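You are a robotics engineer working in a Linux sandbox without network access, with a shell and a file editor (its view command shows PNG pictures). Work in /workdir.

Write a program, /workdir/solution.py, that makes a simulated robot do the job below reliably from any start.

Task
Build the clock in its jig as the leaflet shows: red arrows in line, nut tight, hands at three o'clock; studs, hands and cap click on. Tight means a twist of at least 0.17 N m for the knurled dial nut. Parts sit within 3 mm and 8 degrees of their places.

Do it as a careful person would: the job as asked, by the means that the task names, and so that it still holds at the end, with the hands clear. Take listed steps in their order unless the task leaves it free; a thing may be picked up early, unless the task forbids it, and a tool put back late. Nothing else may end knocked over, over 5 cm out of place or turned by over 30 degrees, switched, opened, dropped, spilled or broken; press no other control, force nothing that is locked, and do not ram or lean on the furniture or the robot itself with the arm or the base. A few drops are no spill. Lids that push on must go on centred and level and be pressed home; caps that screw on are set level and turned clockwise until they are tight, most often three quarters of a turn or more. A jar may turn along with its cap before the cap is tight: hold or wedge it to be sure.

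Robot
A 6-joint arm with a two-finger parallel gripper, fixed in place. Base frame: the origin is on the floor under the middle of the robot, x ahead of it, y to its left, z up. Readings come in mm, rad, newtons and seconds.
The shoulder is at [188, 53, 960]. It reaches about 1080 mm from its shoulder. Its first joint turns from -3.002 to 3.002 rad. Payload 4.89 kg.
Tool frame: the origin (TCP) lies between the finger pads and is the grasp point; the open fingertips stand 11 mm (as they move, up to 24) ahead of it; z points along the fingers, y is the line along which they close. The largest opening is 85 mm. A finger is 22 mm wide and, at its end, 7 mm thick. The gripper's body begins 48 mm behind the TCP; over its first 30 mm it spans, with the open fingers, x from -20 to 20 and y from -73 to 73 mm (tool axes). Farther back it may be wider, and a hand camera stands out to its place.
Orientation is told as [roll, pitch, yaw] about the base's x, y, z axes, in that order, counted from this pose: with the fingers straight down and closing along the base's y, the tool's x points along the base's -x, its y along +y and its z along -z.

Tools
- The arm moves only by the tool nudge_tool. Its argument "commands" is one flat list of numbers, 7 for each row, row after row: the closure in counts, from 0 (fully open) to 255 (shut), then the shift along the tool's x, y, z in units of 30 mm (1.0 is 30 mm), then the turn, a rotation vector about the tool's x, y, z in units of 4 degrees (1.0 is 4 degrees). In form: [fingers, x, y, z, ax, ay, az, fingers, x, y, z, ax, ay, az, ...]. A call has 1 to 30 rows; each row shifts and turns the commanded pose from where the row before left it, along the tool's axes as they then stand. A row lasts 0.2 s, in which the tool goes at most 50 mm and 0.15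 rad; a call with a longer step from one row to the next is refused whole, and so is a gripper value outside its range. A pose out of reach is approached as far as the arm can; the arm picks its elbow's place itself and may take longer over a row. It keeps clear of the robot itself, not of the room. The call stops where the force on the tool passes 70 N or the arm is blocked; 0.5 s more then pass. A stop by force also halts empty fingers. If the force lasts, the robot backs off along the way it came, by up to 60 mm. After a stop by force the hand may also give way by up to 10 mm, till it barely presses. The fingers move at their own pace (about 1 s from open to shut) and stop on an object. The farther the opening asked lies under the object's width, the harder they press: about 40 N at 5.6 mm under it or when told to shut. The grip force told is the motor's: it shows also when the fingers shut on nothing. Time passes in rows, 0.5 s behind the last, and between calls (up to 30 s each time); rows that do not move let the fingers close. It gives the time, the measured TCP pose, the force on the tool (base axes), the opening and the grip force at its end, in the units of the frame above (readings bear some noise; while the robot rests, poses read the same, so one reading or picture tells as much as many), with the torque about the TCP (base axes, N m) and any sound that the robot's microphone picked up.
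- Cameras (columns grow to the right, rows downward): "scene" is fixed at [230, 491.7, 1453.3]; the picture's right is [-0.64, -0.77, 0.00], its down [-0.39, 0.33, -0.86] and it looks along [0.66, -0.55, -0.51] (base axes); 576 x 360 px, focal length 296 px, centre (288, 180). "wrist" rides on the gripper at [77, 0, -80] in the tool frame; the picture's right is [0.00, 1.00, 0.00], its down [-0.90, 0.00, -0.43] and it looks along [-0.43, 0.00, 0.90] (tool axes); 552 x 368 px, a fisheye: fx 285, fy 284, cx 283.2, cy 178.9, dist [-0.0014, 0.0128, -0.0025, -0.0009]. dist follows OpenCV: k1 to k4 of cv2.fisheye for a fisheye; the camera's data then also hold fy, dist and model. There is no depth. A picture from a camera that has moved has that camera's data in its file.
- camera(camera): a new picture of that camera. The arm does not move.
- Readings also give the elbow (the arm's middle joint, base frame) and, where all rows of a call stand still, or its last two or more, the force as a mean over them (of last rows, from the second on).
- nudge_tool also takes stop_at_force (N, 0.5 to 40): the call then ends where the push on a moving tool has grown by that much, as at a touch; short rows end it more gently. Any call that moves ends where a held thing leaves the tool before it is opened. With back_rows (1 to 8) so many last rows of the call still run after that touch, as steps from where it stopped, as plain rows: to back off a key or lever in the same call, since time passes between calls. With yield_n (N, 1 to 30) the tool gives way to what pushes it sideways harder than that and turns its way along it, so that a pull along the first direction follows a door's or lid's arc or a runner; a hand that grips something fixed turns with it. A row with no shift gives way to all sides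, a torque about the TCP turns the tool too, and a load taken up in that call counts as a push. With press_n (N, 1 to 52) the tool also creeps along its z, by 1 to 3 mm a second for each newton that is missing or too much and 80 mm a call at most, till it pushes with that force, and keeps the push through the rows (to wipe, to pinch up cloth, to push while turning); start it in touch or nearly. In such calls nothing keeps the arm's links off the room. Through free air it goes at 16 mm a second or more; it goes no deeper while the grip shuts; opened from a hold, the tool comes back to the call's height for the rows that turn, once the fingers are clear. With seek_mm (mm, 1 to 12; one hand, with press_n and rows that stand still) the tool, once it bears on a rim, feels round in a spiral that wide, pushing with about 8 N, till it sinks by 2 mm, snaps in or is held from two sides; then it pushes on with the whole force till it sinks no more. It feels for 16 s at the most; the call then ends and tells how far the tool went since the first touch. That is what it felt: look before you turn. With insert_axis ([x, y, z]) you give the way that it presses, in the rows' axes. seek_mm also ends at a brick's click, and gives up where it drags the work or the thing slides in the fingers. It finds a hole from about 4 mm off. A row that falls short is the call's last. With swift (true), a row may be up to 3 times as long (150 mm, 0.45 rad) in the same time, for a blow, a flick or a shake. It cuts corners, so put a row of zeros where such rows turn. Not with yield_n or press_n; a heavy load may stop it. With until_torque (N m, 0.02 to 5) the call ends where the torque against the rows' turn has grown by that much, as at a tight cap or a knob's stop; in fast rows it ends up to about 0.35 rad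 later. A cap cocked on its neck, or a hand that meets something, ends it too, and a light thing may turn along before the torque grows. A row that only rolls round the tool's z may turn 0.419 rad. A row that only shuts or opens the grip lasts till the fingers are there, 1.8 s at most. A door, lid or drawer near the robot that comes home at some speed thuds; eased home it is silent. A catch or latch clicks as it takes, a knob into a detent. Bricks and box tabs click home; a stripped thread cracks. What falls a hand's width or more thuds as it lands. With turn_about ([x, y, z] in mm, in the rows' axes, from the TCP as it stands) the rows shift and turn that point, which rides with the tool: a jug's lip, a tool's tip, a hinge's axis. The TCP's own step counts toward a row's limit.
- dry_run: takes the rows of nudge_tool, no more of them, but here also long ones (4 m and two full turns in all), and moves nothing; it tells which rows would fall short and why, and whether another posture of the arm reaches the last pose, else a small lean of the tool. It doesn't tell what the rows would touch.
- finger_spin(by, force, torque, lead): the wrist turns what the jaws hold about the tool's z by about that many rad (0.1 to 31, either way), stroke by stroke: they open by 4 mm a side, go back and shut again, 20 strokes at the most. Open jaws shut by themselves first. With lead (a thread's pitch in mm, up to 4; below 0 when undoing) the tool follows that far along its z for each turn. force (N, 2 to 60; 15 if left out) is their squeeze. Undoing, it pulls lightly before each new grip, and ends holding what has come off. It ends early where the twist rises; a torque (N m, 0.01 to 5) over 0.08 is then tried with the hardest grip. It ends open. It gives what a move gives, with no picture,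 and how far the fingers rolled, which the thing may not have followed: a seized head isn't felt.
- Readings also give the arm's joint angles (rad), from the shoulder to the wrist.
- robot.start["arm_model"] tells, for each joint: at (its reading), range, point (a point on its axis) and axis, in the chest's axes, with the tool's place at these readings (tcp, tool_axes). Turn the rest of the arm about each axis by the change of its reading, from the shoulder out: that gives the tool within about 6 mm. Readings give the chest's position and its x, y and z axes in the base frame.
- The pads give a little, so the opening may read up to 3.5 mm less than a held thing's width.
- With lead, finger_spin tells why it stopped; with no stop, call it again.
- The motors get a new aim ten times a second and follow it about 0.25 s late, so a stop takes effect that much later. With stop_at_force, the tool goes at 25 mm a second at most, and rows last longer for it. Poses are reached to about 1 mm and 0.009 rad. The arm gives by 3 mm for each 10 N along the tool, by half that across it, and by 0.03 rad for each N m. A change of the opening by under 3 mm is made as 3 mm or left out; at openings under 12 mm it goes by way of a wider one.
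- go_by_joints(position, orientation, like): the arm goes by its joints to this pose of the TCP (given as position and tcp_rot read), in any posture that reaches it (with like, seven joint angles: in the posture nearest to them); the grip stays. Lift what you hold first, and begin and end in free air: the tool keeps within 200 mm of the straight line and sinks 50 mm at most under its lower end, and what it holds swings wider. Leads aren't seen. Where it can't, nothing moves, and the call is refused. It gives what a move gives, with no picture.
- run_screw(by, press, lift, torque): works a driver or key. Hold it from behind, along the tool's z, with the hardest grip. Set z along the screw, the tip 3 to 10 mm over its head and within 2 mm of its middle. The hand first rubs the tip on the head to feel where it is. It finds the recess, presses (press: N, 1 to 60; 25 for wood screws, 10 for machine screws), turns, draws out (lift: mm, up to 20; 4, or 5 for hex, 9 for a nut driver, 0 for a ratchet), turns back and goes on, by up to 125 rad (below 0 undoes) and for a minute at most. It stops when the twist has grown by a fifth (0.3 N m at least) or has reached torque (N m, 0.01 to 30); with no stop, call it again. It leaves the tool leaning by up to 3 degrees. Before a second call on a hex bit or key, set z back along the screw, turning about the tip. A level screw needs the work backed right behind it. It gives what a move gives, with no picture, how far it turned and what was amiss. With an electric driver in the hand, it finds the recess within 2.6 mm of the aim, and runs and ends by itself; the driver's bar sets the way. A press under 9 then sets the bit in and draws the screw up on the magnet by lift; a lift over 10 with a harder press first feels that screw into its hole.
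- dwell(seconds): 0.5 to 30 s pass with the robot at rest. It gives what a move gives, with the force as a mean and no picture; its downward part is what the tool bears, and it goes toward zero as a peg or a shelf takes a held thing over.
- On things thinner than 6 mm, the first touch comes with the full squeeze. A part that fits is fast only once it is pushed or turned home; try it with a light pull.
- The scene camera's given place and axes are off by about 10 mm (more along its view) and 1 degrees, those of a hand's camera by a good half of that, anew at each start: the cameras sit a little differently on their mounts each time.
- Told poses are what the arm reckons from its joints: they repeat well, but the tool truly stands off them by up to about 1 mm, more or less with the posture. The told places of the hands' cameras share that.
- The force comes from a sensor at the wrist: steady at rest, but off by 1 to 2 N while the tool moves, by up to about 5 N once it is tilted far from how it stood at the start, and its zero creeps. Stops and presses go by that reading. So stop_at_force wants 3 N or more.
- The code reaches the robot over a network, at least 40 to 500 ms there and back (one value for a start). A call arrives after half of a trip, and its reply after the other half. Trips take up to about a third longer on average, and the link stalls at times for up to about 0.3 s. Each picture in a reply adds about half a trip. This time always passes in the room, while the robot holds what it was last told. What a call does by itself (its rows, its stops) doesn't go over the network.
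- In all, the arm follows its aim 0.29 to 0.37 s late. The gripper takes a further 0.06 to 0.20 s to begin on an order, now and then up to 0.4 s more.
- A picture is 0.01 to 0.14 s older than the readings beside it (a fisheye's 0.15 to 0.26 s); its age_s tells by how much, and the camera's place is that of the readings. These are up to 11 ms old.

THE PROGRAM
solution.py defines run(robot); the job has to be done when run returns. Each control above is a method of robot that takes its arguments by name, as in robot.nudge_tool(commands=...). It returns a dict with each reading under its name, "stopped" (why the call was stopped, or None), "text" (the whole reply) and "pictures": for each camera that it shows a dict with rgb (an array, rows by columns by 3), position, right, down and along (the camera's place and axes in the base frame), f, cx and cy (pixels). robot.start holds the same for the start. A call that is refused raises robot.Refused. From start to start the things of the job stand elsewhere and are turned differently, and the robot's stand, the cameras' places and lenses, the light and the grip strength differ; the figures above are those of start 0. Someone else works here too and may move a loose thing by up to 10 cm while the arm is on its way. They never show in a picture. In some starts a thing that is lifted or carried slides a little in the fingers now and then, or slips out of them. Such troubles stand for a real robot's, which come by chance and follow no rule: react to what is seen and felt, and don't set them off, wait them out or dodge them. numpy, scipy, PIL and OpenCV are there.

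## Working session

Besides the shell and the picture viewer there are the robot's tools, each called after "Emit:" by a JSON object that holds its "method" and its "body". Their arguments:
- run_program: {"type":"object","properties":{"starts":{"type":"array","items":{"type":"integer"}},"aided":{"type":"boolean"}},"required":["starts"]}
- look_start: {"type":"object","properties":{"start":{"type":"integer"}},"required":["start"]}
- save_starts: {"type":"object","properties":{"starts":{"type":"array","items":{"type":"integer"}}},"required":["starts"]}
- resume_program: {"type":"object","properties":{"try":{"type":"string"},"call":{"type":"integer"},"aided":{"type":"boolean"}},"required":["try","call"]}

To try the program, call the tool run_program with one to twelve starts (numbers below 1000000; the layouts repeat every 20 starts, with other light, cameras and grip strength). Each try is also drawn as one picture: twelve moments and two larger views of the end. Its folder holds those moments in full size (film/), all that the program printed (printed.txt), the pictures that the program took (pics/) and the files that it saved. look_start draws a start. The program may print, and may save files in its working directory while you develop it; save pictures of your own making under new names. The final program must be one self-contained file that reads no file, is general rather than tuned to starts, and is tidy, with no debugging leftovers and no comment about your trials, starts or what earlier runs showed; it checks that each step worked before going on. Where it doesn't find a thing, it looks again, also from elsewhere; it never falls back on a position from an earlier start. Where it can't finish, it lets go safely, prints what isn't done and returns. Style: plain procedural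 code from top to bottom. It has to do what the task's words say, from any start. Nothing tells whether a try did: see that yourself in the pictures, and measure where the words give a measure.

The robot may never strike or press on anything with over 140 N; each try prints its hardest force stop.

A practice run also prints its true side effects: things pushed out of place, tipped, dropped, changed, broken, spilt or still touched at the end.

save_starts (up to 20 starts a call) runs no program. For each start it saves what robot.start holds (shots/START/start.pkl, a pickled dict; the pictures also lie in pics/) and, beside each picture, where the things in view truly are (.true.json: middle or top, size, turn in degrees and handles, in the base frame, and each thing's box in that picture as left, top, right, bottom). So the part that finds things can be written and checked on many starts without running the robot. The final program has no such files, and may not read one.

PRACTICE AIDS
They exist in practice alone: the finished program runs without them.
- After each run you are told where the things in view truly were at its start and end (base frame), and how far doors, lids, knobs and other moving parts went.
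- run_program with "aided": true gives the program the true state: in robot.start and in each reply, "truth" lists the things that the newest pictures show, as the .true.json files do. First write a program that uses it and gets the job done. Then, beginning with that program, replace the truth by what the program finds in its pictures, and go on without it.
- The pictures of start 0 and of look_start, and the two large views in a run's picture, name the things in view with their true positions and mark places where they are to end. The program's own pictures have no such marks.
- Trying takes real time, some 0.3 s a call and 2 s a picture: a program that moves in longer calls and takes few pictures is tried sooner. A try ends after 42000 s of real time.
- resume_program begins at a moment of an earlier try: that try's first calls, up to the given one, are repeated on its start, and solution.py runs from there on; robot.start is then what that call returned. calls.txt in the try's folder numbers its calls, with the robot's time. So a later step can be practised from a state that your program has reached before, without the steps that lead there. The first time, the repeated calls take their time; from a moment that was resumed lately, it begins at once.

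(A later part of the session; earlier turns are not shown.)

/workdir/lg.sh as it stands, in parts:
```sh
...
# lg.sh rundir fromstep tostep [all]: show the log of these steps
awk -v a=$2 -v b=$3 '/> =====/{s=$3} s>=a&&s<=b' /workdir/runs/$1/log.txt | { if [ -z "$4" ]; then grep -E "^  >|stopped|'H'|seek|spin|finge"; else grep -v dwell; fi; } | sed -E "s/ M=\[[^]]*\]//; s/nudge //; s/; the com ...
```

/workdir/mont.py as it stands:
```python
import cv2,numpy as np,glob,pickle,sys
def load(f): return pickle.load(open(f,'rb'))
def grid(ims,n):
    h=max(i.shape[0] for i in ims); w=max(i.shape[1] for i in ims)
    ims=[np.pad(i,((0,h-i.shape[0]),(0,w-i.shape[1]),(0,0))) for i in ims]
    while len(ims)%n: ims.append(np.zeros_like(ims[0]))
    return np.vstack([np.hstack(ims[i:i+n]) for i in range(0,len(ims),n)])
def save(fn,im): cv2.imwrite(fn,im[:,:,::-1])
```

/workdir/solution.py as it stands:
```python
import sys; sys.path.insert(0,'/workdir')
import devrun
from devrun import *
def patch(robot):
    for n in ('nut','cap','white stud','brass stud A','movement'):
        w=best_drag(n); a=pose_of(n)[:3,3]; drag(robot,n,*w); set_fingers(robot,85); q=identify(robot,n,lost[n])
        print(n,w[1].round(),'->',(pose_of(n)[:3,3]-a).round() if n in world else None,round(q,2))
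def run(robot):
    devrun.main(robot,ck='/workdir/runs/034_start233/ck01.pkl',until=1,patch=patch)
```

Emit:
{"method": "resume_program", "body": {"try": "runs/034_start233", "call": 171, "aided": true}}

```text
start 233: the program ran to its end; ended at 628 s after 94 calls; force stops 0; side effects: none; picture: runs/036_start233/film.png
truly, at the start (base frame, mm): clock movement middle [640.0, -326.0, 768.0], turned 26.0 degrees; clock hanger middle [936.0, -609.0, 745.0], turned 84.0 degrees; poured dial middle [776.0, 47.0, 771.0], turned -89.0 degrees; knurled dial nut middle [562.0, -454.0, 744.0], turned -12.0 degrees; twelve stud middle [792.0, -427.0, 747.0], turned -5.0 degrees; hour stud middle [764.0, -153.0, 755.0], turned -142.0 degrees; hour stud middle [601.0, -206.0, 747.0], turned 15.0 degrees; hour stud middle [706.0, -637.0, 747.0], turned -168.0 degrees; short hour hand middle [731.0, -491.0, 759.0], turned -76.0 degrees; long minute hand middle [758.0, -562.0, 759.0], turned -76.0 degrees; centre cap middle [549.0, -562.0, 746.0], turned -67.0 degrees
truly, at the end (base frame, mm): clock movement middle [615.0, -325.0, 768.0], turned 26.0 degrees; clock hanger middle [936.0, -609.0, 745.0], turned 84.0 degrees; poured dial middle [776.0, 47.0, 771.0], turned -89.0 degrees; knurled dial nut middle [587.0, -455.0, 745.0], turned -12.0 degrees; twelve stud middle [800.0, -427.0, 747.0], turned 176.0 degrees; hour stud middle [594.0, -200.0, 747.0], turned 118.0 degrees; hour stud middle [706.0, -637.0, 747.0], turned -168.0 degrees; short hour hand middle [731.0, -491.0, 759.0], turned -76.0 degrees; long minute hand middle [758.0, -562.0, 759.0], turned -76.0 degrees; centre cap middle [570.0, -550.0, 746.0], turned -67.0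 degrees; clock parts board middle [723.0, -499.0, 753.0], turned -76.0 degrees; clock leaflet middle [1002.0, -292.0, 873.0], turned -86.0 degrees
nut [25.  0.  0.] -> [25. -1. -0.] 0.79
cap [22. 12.  0.] -> [21. 12.  0.] 0.79
white stud [ 0. 45.  0.] -> [7. 0. 0.] 0.7
brass stud A [-32.  32.   0.] -> [-8.  5. -0.] 0.69
movement [-25.   0.   0.] -> [-25.   0.  -0.] 0.72
calls 265 wall 155
```

```bash
cd /workdir && grep -v "dwell\|camera" runs/036_start233/log.txt | sed -E "s/ M=\[[^]]*\]//; s/nudge //; s/; the commanded pose now lies[^\"]*//" | grep -A6 "sight_again" | cut -c1-150 | sed -n 17,32p; cat rtest.out
```

```text
  > sight_again white stud q=0.71 moved [ 0.17  0.37 -0.02] 0.2 -> [ 792.   -423.6   747.66] [ -0.2  90.  -94.8]
#213 495.3 {'rows': 1} p=[790.5, -428.9, 813.3] F=[0.6, 0.6, 0.6] w=0.0/30.5 
#214 500.2 {'stop_at_force': 5, 'rows': 19} p=[791.0, -429.0, 777.6] F=[0.5, 0.2, 2.1] w=0.0/28.1 
  > descend left 0.9
#215 501.5 {'rows': 1} p=[791.0, -429.0, 777.6] F=[0.3, 0.7, 4.9] w=0.0/27.8 
#216 505.6 {'stop_at_force': 12, 'rows': 15} p=[790.8, -383.5, 776.2] F=[0.6, 0.7, 0.3] w=0.0/31.0 
#217 507.6 {'rows': 5} p=[791.0, -383.8, 816.4] F=[0.7, 0.4, -0.2] w=0.0/30.6 
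--
  > sight_again brass stud A q=0.73 moved [ 0.02 -0.13 -0.02] 0.3 -> [ 597.16 -207.04  747.36] [-0.3 90.  15. ]
#232 544.3 {'rows': 1} p=[601.7, -205.1, 812.9] F=[1.2, 0.3, 0.0] w=0.0/30.7 
#233 549.2 {'stop_at_force': 5, 'rows': 19} p=[601.6, -205.0, 777.8] F=[0.8, 0.0, 2.7] w=0.0/30.8 
  > descend left 1.4
#234 550.6 {'rows': 1} p=[601.7, -205.3, 777.7] F=[-0.9, 0.0, 8.7] w=0.0/30.8 
#235 554.8 {'stop_at_force': 12, 'rows': 16} p=[569.7, -173.1, 775.5] F=[1.5, -0.1, 0.2] w=0.0/30.7 
#236 557.0 {'rows': 5} p=[568.9, -172.5, 815.8] F=[0.9, 0.4, 0.0] w=0.0/30.6 
--
```

```bash
cd /workdir && cat rtest.out | head -50; ps aux | grep -c rtest; ps aux | grep rtest | head
```

```text
4
agent    11277  0.0  0.0   4320  2648 ?        S    00:07   0:00 grep rtest
```

```bash
cd /workdir && wc -l src/*.py && cat build.py mk.sh
```

```text
   179 src/a_geometry.py
    69 src/b_camera.py
    79 src/b_parts.py
    90 src/c_fitting.py
   175 src/c_search.py
    60 src/d_arm.py
   115 src/d_world.py
   150 src/e_motion.py
   270 src/f_looking.py
   312 src/g_grasps.py
   282 src/h_handling.py
   358 src/i_steps.py
  2139 total
"""concatenate src into the single file"""
import glob,sys
head='''"""Builds the clock in its jig: movement, hanger, dial, nut, studs, hands and cap.

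The wrist camera finds each part by matching its edges to a model of its shape. The arm's moves are
checked against what has been seen, parts are seated by feel, and each step is checked before the next.
"""

'''
body=head+'\n\n'.join(open(f).read().strip('\n')+'\n' for f in sorted(glob.glob('/workdir/src/[a-z]_*.py')))
open(sys.argv[1] if len(sys.argv)>1 else '/workdir/solution.py','w').write(body)
#!/bin/bash
# mk.sh [rundir ck [until [extra python]]] : write the dev solution.py; ck is 05 or R123
if [ -z "$1" ]; then A=""; else A=",ck='/workdir/runs/$1/ck$2.pkl',until=${3:-99}"; python3 -c "
from mont import *
print('resume call',load('/workdir/runs/$1/ck$2.pkl')['n'])"; fi
printf "import sys; sys.path.insert(0,'/workdir')\nimport devrun\nfrom devrun import *\ndef run(robot):\n    ${4:-pass}\n    devrun.main(robot$A)\n" > /workdir/solution.py
```

```bash
cd /workdir && mkdir -p src_v5 && cp src/*.py src_v5/ && cat src/a_geometry.py src/b_camera.py src/b_parts.py src/c_fitting.py
```

```text
from functools import lru_cache
from itertools import product

import cv2
import numpy as np
from scipy.spatial.transform import Rotation

# ---------------------------------------------------------------- poses
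# A pose is a 4 x 4 matrix. Lengths are in mm, angles in degrees.

UP = np.array([0.0, 0.0, 1.0])


def pose(place=(0, 0, 0), yaw=0.0, pitch=0.0, roll=0.0):
    T = np.eye(4)
    if yaw or pitch or roll:
        T[:3, :3] = Rotation.from_euler("xyz", [roll, pitch, yaw], degrees=True).as_matrix()
    T[:3, 3] = place
    return T


def inverse(T):
    return np.linalg.inv(T)


def carry(T, points):
    return np.asarray(points, float) @ T[:3, :3].T + T[:3, 3]


def shifted(T, by):
    return pose(by) @ T


def stepped(T, step):
    """T moved by three shifts and three turns (rad) along the base axes, about its own origin."""
    out = T.copy()
    out[:3, :3] = cv2.Rodrigues(np.array(step[3:6], float))[0] @ T[:3, :3]
    out[:3, 3] += step[:3]
    return out


def turned_about(point, axis, angle):
    """The motion that turns things about an axis through a point."""
    return stepped(pose(point), np.r_[0, 0, 0, np.radians(angle) * np.asarray(axis)]) @ pose(-np.asarray(point))


def turn_between(A, B):
    """The rotation vector (rad, base axes) that leads from A to B."""
    return Rotation.from_matrix(B[:3, :3] @ A[:3, :3].T).as_rotvec()


def angle_between(A, B):
    return np.degrees(np.linalg.norm(turn_between(A, B)))


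def gap(A, B):
    return np.linalg.norm(A[:3, 3] - B[:3, 3])


def heading(vector):
    return np.degrees(np.arctan2(vector[1], vector[0]))


def toward(yaw):
    return np.array([np.cos(np.radians(yaw)), np.sin(np.radians(yaw)), 0.0])


def wrap(angle):
    return (angle + 180.0) % 360.0 - 180.0


def tilt_of(T):
    return np.degrees(np.arccos(np.clip(T[2, 2], -1, 1)))


def unit(vectors):
    return vectors / (np.linalg.norm(vectors, axis=-1, keepdims=True) + 1e-12)


FINGERS_DOWN = pose(pitch=180)


def hand_pose(place, yaw=0.0, pitch=0.0, roll=0.0):
    """A tool pose. At yaw 0 the camera is on the robot's side; pitch below 0 points the fingers ahead."""
    return pose(place, yaw, pitch, roll) @ FINGERS_DOWN


def told_angles(T):
    """A tool pose's roll, pitch and yaw (rad), as the robot tells them."""
    return Rotation.from_matrix((T @ FINGERS_DOWN)[:3, :3]).as_euler("xyz").tolist()


# ---------------------------------------------------------------- shapes
# A shape is a set of convex solids. It is matched to pictures by its edges.


def solid(outline, low, high, weight=1.0, smooth=False, bevel=None, paint=False, frame=None):
    """An upright prism on an anticlockwise outline. Without height it is a flat mark.

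    weight tells how plainly its edges show, paint whether it has the shape's colour.
    With a bevel (height, share) it goes on to that height and tapers to that share of its width.
    """
    outline = np.array(outline, float)
    n, flat = len(outline), high == low
    rings = [(low, 1), (high + 0.01 * flat, 1)] + ([bevel] if bevel else [])
    corners = np.vstack([np.c_[outline * share, np.full(n, level)] for level, share in rings])
    if frame is not None:
        corners = carry(frame, corners)
    count = len(corners) - n
    i = np.arange(count)
    j = i - i % n + (i + 1) % n
    sides = unit(np.cross(corners[j] - corners[i], corners[i + n] - corners[i]))
    lid = UP if frame is None else frame[:3, 2]
    normals = np.vstack([sides, -lid, lid])
    offsets = np.sum(normals * corners[np.r_[i, 0, -1]], axis=1)
    # An edge has two corners, two faces, and a weight for when it is not part of the outline.
    crease = np.full(count, 1.0 if flat else 0.4)
    on_top = i + n >= count
    edges = [np.c_[i + n, j + n, i, np.where(on_top, count + 1, i + n), crease * on_top]]
    if not flat:
        edges += [np.c_[i, j, i, np.full(count, count), crease][:n], np.c_[j, j + n, i, j, crease * (not smooth)]]
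    return dict(corners=corners, normals=normals, offsets=offsets, edges=np.vstack(edges),
                low=corners.min(axis=0), high=corners.max(axis=0), weight=weight, flat=flat, paint=paint)


def circle(radius, x=0.0, y=0.0):
    angles = np.linspace(0, 2 * np.pi, 72 if radius > 30 else 24, endpoint=False)
    return np.c_[x + radius * np.cos(angles), y + radius * np.sin(angles)]


def disc(radius, low, high, x=0.0, y=0.0, **options):
    return solid(circle(radius, x, y), low, high, smooth=True, **options)


def box(x0, x1, y0, y1, low, high, **options):
    return solid([(x0, y0), (x1, y0), (x1, y1), (x0, y1)], low, high, **options)


def arrow(base, tip, half_width, level, **options):
    return solid([(base, -half_width), (tip, 0), (base, half_width)], level, level, **options)


def hidden(solids, points, eye):
    """Which points lie in or behind one of the solids, seen from the eye."""
    out = np.zeros(len(points), bool)
    low, high = np.vstack([points, eye]).min(axis=0), np.vstack([points, eye]).max(axis=0)
    for s in solids:
        if s["flat"] or (s["low"] > high).any() or (s["high"] < low).any():
            continue
        start = points @ s["normals"].T - s["offsets"] + 0.05
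        slope = (eye - points) @ s["normals"].T
        cross = -start / np.where(np.abs(slope) < 1e-9, 1e-9, slope)
        enter = np.where(slope < 0, cross, 0).max(axis=1).clip(0)
        leave = np.where(slope >= 0, cross, 1).min(axis=1)
        out |= enter < leave
    return out


def edge_points(solids, eye, spacing):
    """Points on the edges that the eye sees, with their directions and weights, in the shape's frame."""
    found = []
    for s in solids:
        if s["weight"] == 0:
            continue
        a, b, one, other = s["edges"][:, :4].astype(int).T
        front = s["normals"] @ eye > s["offsets"]
        weight = np.where(front[one] != front[other], 1.0, s["edges"][:, 4] * front[one]) * s["weight"]
        if s["flat"]:
            weight = np.full(len(a), s["weight"] * front[-1])
        span = s["corners"][b] - s["corners"][a]
        length = np.linalg.norm(span, axis=1)
        count = np.where(weight > 0, np.ceil(length / spacing), 0).astype(int)
        edge = np.repeat(np.arange(len(a)), count)
        share = (np.arange(len(edge)) - np.repeat(np.cumsum(count) - count, count) + 0.5) / count[edge]
        points = s["corners"][a[edge]] + span[edge] * share[:, None]
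        found.append(np.c_[points, unit(span[edge]), weight[edge] * length[edge] / count[edge]])
    found = np.vstack(found)
    found = found[~hidden(solids, found[:, :3], eye)]
    return found[:, :3], found[:, 3:6], found[:, 6]
# ---------------------------------------------------------------- the wrist camera

# How the camera truly sits against its told place: three shifts and three turns.
mount = np.zeros(6)


def new_view(picture, tool, opening):
    left, _, right = np.linalg.svd(np.array([picture["right"], picture["down"], picture["along"]], float).T)
    told = np.eye(4)
    told[:3, :3] = left @ right
    told[:3, 3] = picture["position"]
    rgb = np.asarray(picture["rgb"], np.uint8)
    return dict(rgb=rgb, smooth=cv2.GaussianBlur(rgb.astype(np.float32), (0, 0), 0.6), told=told, tool=tool, opening=opening,
                focal=np.array([picture["f"], picture["fy"]]), dist=np.array(picture["dist"]),
                centre=np.array([picture["cx"], picture["cy"]]))


def camera_pose(view, error=None):
    return view["told"] @ stepped(np.eye(4), mount if error is None else error)


def eye_of(view):
    return camera_pose(view)[:3, 3]


def project(view, points, error=None):
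    q = carry(inverse(camera_pose(view, error)), points)
    off_axis = np.hypot(q[..., 0], q[..., 1]) + 1e-9
    angle = np.arctan2(off_axis, q[..., 2])
    bent = angle * np.polyval(np.r_[view["dist"][::-1], 1], np.minimum(angle, 1.6) ** 2)
    return q[..., :2] * (bent / off_axis)[..., None] * view["focal"] + view["centre"]


def sample(image, pixels):
    pixels = pixels.astype(np.float32)
    return cv2.remap(image, pixels[..., 0], pixels[..., 1], cv2.INTER_LINEAR, borderMode=cv2.BORDER_REPLICATE)


@lru_cache(maxsize=64)
def gripper_solids(opening, margin=0.0):
    """The fingers, their links and the body, in the tool's frame."""
    half, tip = opening / 2, fingertip(opening)
    parts = []
    for side in (0, 180):
        # Outlines are given in the tool's y and z and are drawn out along its x.
        frame = pose(yaw=side) @ pose(yaw=90, roll=90)
        pad = [(half, tip + margin), (half, tip - 38), (half + 8 + margin, tip - 38),
               (half + 8 + margin, tip + margin)]
        back = [(half + 6, tip - 6), (half + 6, tip - 40), (half + 24 + margin, tip - 40), (half + 9 + margin, tip - 6)]
        links = [(half, tip - 36), (4, -85), (70, -95), (max(66, half + 34), tip - 58), (half + 24, tip - 36)]
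        parts += [solid(pad, -11 - margin, 11 + margin, frame=frame), solid(back, -9 - margin, 9 + margin, frame=frame),
                  solid(links, -20 - margin, 20 + margin, frame=frame)]
    return parts + [box(-24, 24, -40, 40, -90, -46)]


def fingertip(opening):
    """How far the fingertips stand ahead of the TCP."""
    return 11 + np.sqrt(57.5 ** 2 - (opening / 2 - 5.6) ** 2) - 44.1


def in_sight(view, points, margin=1.5):
    """Which points lie inside the picture and not behind the gripper."""
    pixels = project(view, points)
    rows, columns = view["rgb"].shape[:2]
    inside = (pixels > 3).all(axis=1) & (pixels < [columns - 4, rows - 4]).all(axis=1)
    inside &= np.linalg.norm(pixels - view["centre"], axis=1) < 300
    to_tool = inverse(view["tool"])
    return inside & ~hidden(gripper_solids(view["opening"], margin), carry(to_tool, points),
                            carry(to_tool, eye_of(view)))
# ---------------------------------------------------------------- the things of the job

# Heights over the floor.
TABLE, PLATE, DIAL_FACE, SHAFT_TIP = 740.0, 748.0, 774.0, 805.0
# How high over the dial the nut rests on its thread before it is turned.
NUT_ON_THREAD = 5.7


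def shape(solids, spacing=1.0, shading=0.5, paint="red", rests=(), turn=30, turned=False):
    """rests: how it can lie, the usual way first; turn: the step of yaw in a search; turned: it is alike all round its z."""
    corners = np.vstack([part["corners"] for part in solids])
    middle, core = (corners.min(axis=0) + corners.max(axis=0)) / 2, (solids[0]["low"] + solids[0]["high"]) / 2
    return dict(solids=solids, spacing=spacing, shading=shading, paint=paint, rests=rests, turn=turn, turned=turned,
                middle=middle, core=core, corners=corners, size=np.linalg.norm((corners - middle)[:, :2], axis=1).max())


def grounded(form, T):
    """The pose shifted so that the shape lies on the plane z = 0, with its middle over the origin."""
    return shifted(T, -carry(T, form["middle"]) * [1, 1, 0] - carry(T, form["corners"])[:, 2].min() * UP)


UPRIGHT, ON_ITS_SIDE, UPSIDE_DOWN = pose(), pose(pitch=90), pose(roll=180)
ON_EDGE = [pose(roll=90), pose(roll=-90)]


def clock_hand(hole, half_width, length, paint):
    blade = [(5.5, -half_width), (length - 8, -half_width), (length, 0), (length - 8, half_width), (5.5, half_width)]
    solids = [disc(6.6, 0, 7, paint=True), disc(hole, 7, 7), disc(hole, 0, 0, frame=UPSIDE_DOWN),
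              solid(blade, 5.6, 7, paint=True)]
    return shape(solids, 0.7, 0.15, paint, [pose(pitch=np.degrees(5.6 / (length - 6.6))), UPSIDE_DOWN, *ON_EDGE], 6)


# The jig's and the board's origins lie on their tops; x points to twelve o'clock.
JIG = shape([box(-87.5, 125.5, -87.5, 87.5, -8, 0), arrow(98, 122, 14, 0.3, weight=2, paint=True),
             *[disc(3.8, 0.4, 0.4, x, y, weight=2) for x in (-76, 76) for y in (-76, 76)],
             *[disc(8, 0, 20, *70 * toward(a)[:2], weight=0.5) for a in (0, 90, 180, 270)],
             *[box(*corners, 0, 9, weight=0.3) for corners in [
                 (-37.5, -29.5, -37.5, 37.5), (-29.5, 29.5, 29.5, 37.5), (-29.5, 29.5, -37.5, -29.5),
                 (29.5, 37.5, 14, 37.5), (29.5, 37.5, -37.5, -14)]]], 2.0, 0.5, "red", [UPRIGHT])
BOARD = shape([box(-72, 52, -125, 75, -8, 0, paint=True), box(-15, 25, 41, 59, 0, 18, weight=0.5),
               *[disc(6, 0, 8, -50, y, weight=0.5) for y in (-85, -40, 5, 50)],
               *[disc(3, 8, 8, -50, y) for y in (-85, -40, 5, 50)],
               box(-8, 8, -31, -23, 0, 14, weight=0), box(13, 21, -103, -87, 0, 14, weight=0)],
              2.0, 0.5, "wood", [UPRIGHT], 5)
MOVEMENT = shape([box(-27.6, 27.6, -27.6, 27.6, 0, 18, paint=True), arrow(14, 26.2, 8.2, 18.2, weight=2),
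                  box(-25.1, -13.9, -22.1, 22.1, 18.2, 18.2), disc(4.85, 18, 38), disc(3.65, 38, 45),
                  disc(2.45, 45, 52), disc(1.5, 52, 57)], 0.7, 0.5, "black",
                 [UPRIGHT, *[pose(pitch=tilt) @ pose(yaw=side) for tilt in (90, 124) for side in (0, 90, 180, 270)]], 10)
# The hanger's origin is the underside of its big hole; x points to its tail.
HANGER = shape([solid([(-12, -7.5), (-7.5, -12), (30.5, -12), (30.5, 12), (-7.5, 12), (-12, 7.5)], 0, 1.5, paint=True),
                box(29, 30.5, -12, 12, -17, 0, paint=True),
                solid([(29, -12), (44, -12), (52, -4), (52, 4), (44, 12), (29, 12)], -17, -15.5, paint=True),
                disc(5.1, 1.5, 1.5), disc(5.1, 0, 0, frame=UPSIDE_DOWN),
                disc(2.8, -15.5, -15.5, x=43), disc(2.8, 17, 17, x=43, frame=UPSIDE_DOWN)],
               1.0, 1.0, "steel", [pose(pitch=-22.5), UPSIDE_DOWN, *ON_EDGE], 10)
STUD_HOLES = [70 * toward(a) for a in (0, -90, 180, 90)]
DIAL = shape([disc(85, 0, 6, paint=True), arrow(44.5, 56.3, 6.2, 6.3, weight=2), disc(5.15, 6, 6),
              *[disc(3.3, 6, 6, *hole[:2]) for hole in STUD_HOLES]], 1.5, 0.3, "blue", [UPRIGHT], 360)
DIAL_REST = shape([disc(48, -28, 0)])
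NUT = shape([disc(11.85, 0, 9, paint=True), disc(5.1, 9, 9, weight=0.5), disc(5.1, 0, 0, weight=0.5, frame=UPSIDE_DOWN)],
            0.7, 0.3, "brass", [UPRIGHT, ON_ITS_SIDE], turned=True)
# A stud's origin is the underside of its head.
STUD = shape([disc(6.85, 0, 9.6, bevel=(12, 0.57), paint=True),
              disc(2.8, 0, 4.4, bevel=(5.5, 0.7), paint=True, frame=UPSIDE_DOWN)],
             0.7, 0.3, "brass", [ON_ITS_SIDE, UPSIDE_DOWN, pose(pitch=48)], turned=True)
CAP = shape([disc(6.45, 0, 8.3, bevel=(10.8, 0.79), paint=True), disc(1.6, 0, 0, frame=UPSIDE_DOWN)],
            0.7, 0.3, "red", [UPRIGHT, ON_ITS_SIDE, UPSIDE_DOWN], turned=True)
# The leaflet's origin is the middle of its foot; it leans back along x.
LEAFLET = shape([solid([(0, 0), (3, 0), (127, 265), (124, 265)], -210, 210, frame=pose(roll=90)),
                 solid([(2, 0), (193, 0), (126, 265)], -210, 210, weight=0, frame=pose(roll=90))], 4.0, 0.6)
LEAFLET_FOOT = shape([box(0, 15, -210, 210, 0, 0, paint=True)], 4.0, 0.6, "white")
# The table with the partition behind it and the wall beside it, from the jig's origin.
ROOM = shape([box(-232, 600, -800, 660, -60, -8), box(460, 600, -800, 900, -8, 600), box(-900, 600, -900, -700, -8, 900)])

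# The loose things, in the order in which they are searched for.
BRASS_STUDS = ["brass stud A", "brass stud B", "brass stud C"]
FORMS = {"board": BOARD, "dial": DIAL, "movement": MOVEMENT, "hour hand": clock_hand(3.7, 3.6, 44.5, "yellow"),
         "minute hand": clock_hand(2.6, 3.0, 60.5, "orange"), "nut": NUT, "cap": CAP,
         **{name: STUD for name in BRASS_STUDS}, "white stud": dict(STUD, paint="white", shading=0.6), "hanger": HANGER}
# ---------------------------------------------------------------- matching shapes to pictures


def edge_strength(step, colour, level, shading):
    """How strongly a step between two colours speaks for an edge.

    A change of hue counts in full. A change of brightness, which may be a shadow, counts by the share `shading`.
    """
    hue = np.cross(step, colour) / level ** 2
    return np.concatenate([hue, shading * step.sum(axis=-1, keepdims=True) / (np.sqrt(3) * level)], axis=-1)


def trace_edges(view, shape, T, reach, blockers=()):
    """Look across each edge of the shape for the nearest clear edge in the picture."""
    eye = eye_of(view)
    distance = np.linalg.norm(eye - T[:3, 3])
    local, along, weight = edge_points(shape["solids"], carry(inverse(T), eye), max(distance / 140, shape["spacing"]))
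    points = carry(T, local)
    keep = in_sight(view, points) & ~hidden(blockers, points, eye)
    seen = weight[keep].sum() / max(weight.sum(), 1e-9)
    if keep.sum() < 4:
        return None
    local, along, weight, points = local[keep], along[keep], weight[keep], points[keep]
    pixels = project(view, points)
    tangent = project(view, carry(T, local + 0.1 * along)) - pixels
    weight = weight * np.linalg.norm(tangent, axis=1) * 10
    across = unit(tangent)[:, ::-1] * [1, -1]
    offsets = np.arange(-reach - 1.5, reach + 1.6, 0.5)
    line = pixels[:, None] + across[:, None] * offsets[None, :, None]
    sideways = unit(tangent)[:, None] * 0.8
    before, after = sample(view["smooth"], line - sideways), sample(view["smooth"], line + sideways)
    colours = (before + after) / 2
    level = np.linalg.norm(colours, axis=2).mean(axis=1)[:, None, None] + 30
    middle = colours[:, 2:-2]
    strength = np.linalg.norm(edge_strength((colours[:, 4:] - colours[:, :-4]), middle, level, shape["shading"]), axis=2)
    crosswise = np.linalg.norm(edge_strength((after - before)[:, 2:-2] * 1.25, middle, level, shape["shading"]), axis=2)
    offsets = offsets[2:-2]
    left, centre, right = strength[:, :-2], strength[:, 1:-1], strength[:, 2:]
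    clear = (centre >= left) & (centre >= right) & (centre > 1.3 * crosswise[:, 1:-1])
    merit = clear * np.sqrt(centre) * np.exp(-0.5 * (offsets[1:-1] / (0.8 * reach)) ** 2)
    row, best = np.arange(len(pixels)), merit.argmax(axis=1)
    bend = (2 * centre - left - right)[row, best] + 1e-9
    offset = offsets[1:-1][best] + 0.25 * np.clip((right - left)[row, best] / bend, -1, 1)
    peak = (centre * clear)[row, best]
    return dict(view=view, local=local, across=across, target=pixels + across * offset[:, None], miss=offset,
                weight=weight, trust=peak ** 2 / (peak ** 2 + 0.03 ** 2), seen=seen)


def edge_misses(traces, T, error=None):
    return np.concatenate([np.sum((project(t["view"], carry(T, t["local"]), error) - t["target"]) * t["across"], axis=1)
                           for t in traces])


def solve_robustly(misses, start, weight, prior, spread, scale):
    """Gauss-Newton steps on misses(x) in pixels, with outliers weighed down and x held near the prior."""
    x = start.copy()
    nudges = np.diag(np.minimum(spread, 1.0) * 1e-3)
    for _ in range(3):
        now = misses(x)
        slopes = np.stack([(misses(x + n) - now) / n.sum() for n in nudges], axis=1)
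        w = weight / (1 + (now / scale) ** 2) ** 2
        hold = np.diag(1 / spread ** 2)
        x -= np.linalg.solve(slopes.T @ (slopes * w[:, None]) + hold, slopes.T @ (w * now) + hold @ (x - prior))
    return x


def support(traces):
    """The share of a shape's edges that the pictures bear out."""
    total = sum(t["weight"].sum() for t in traces)
    return sum((t["weight"] * t["trust"] * np.exp(-0.5 * (t["miss"] / 0.9) ** 2)).sum() for t in traces) / max(total, 1e-9)


def fit(views, shape, T, spread, reaches=(5, 3, 2, 2), blockers=(), axes=np.eye(3)):
    """Refine a pose. spread: how far it may be off, in mm and degrees, along and about the axes.

    Returns the pose, the share of its edges in sight that is borne out, and the share that is in sight.
    """
    def moved(x):
        turn = axes @ x[3:]
        return stepped(T, np.r_[axes @ x[:3], turn - shape["turned"] * (turn @ T[:3, 2]) * T[:3, 2]])

    spread = np.array(spread, float) * [1, 1, 1, *[np.pi / 180] * 3]
    step, traces = np.zeros(6), []
    for reach in (*reaches, None):
        traces = [t for t in (trace_edges(v, shape, moved(step), reach or 2, blockers) for v in views) if t]
        if not traces or reach is None:
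            break
        weight = np.concatenate([t["weight"] * t["trust"] for t in traces]) / 4
        step = solve_robustly(lambda x: edge_misses(traces, moved(x)), step, weight, 0 * step, spread, 0.5 * reach)
    return moved(step), support(traces), max((t["seen"] for t in traces), default=0.0)
```

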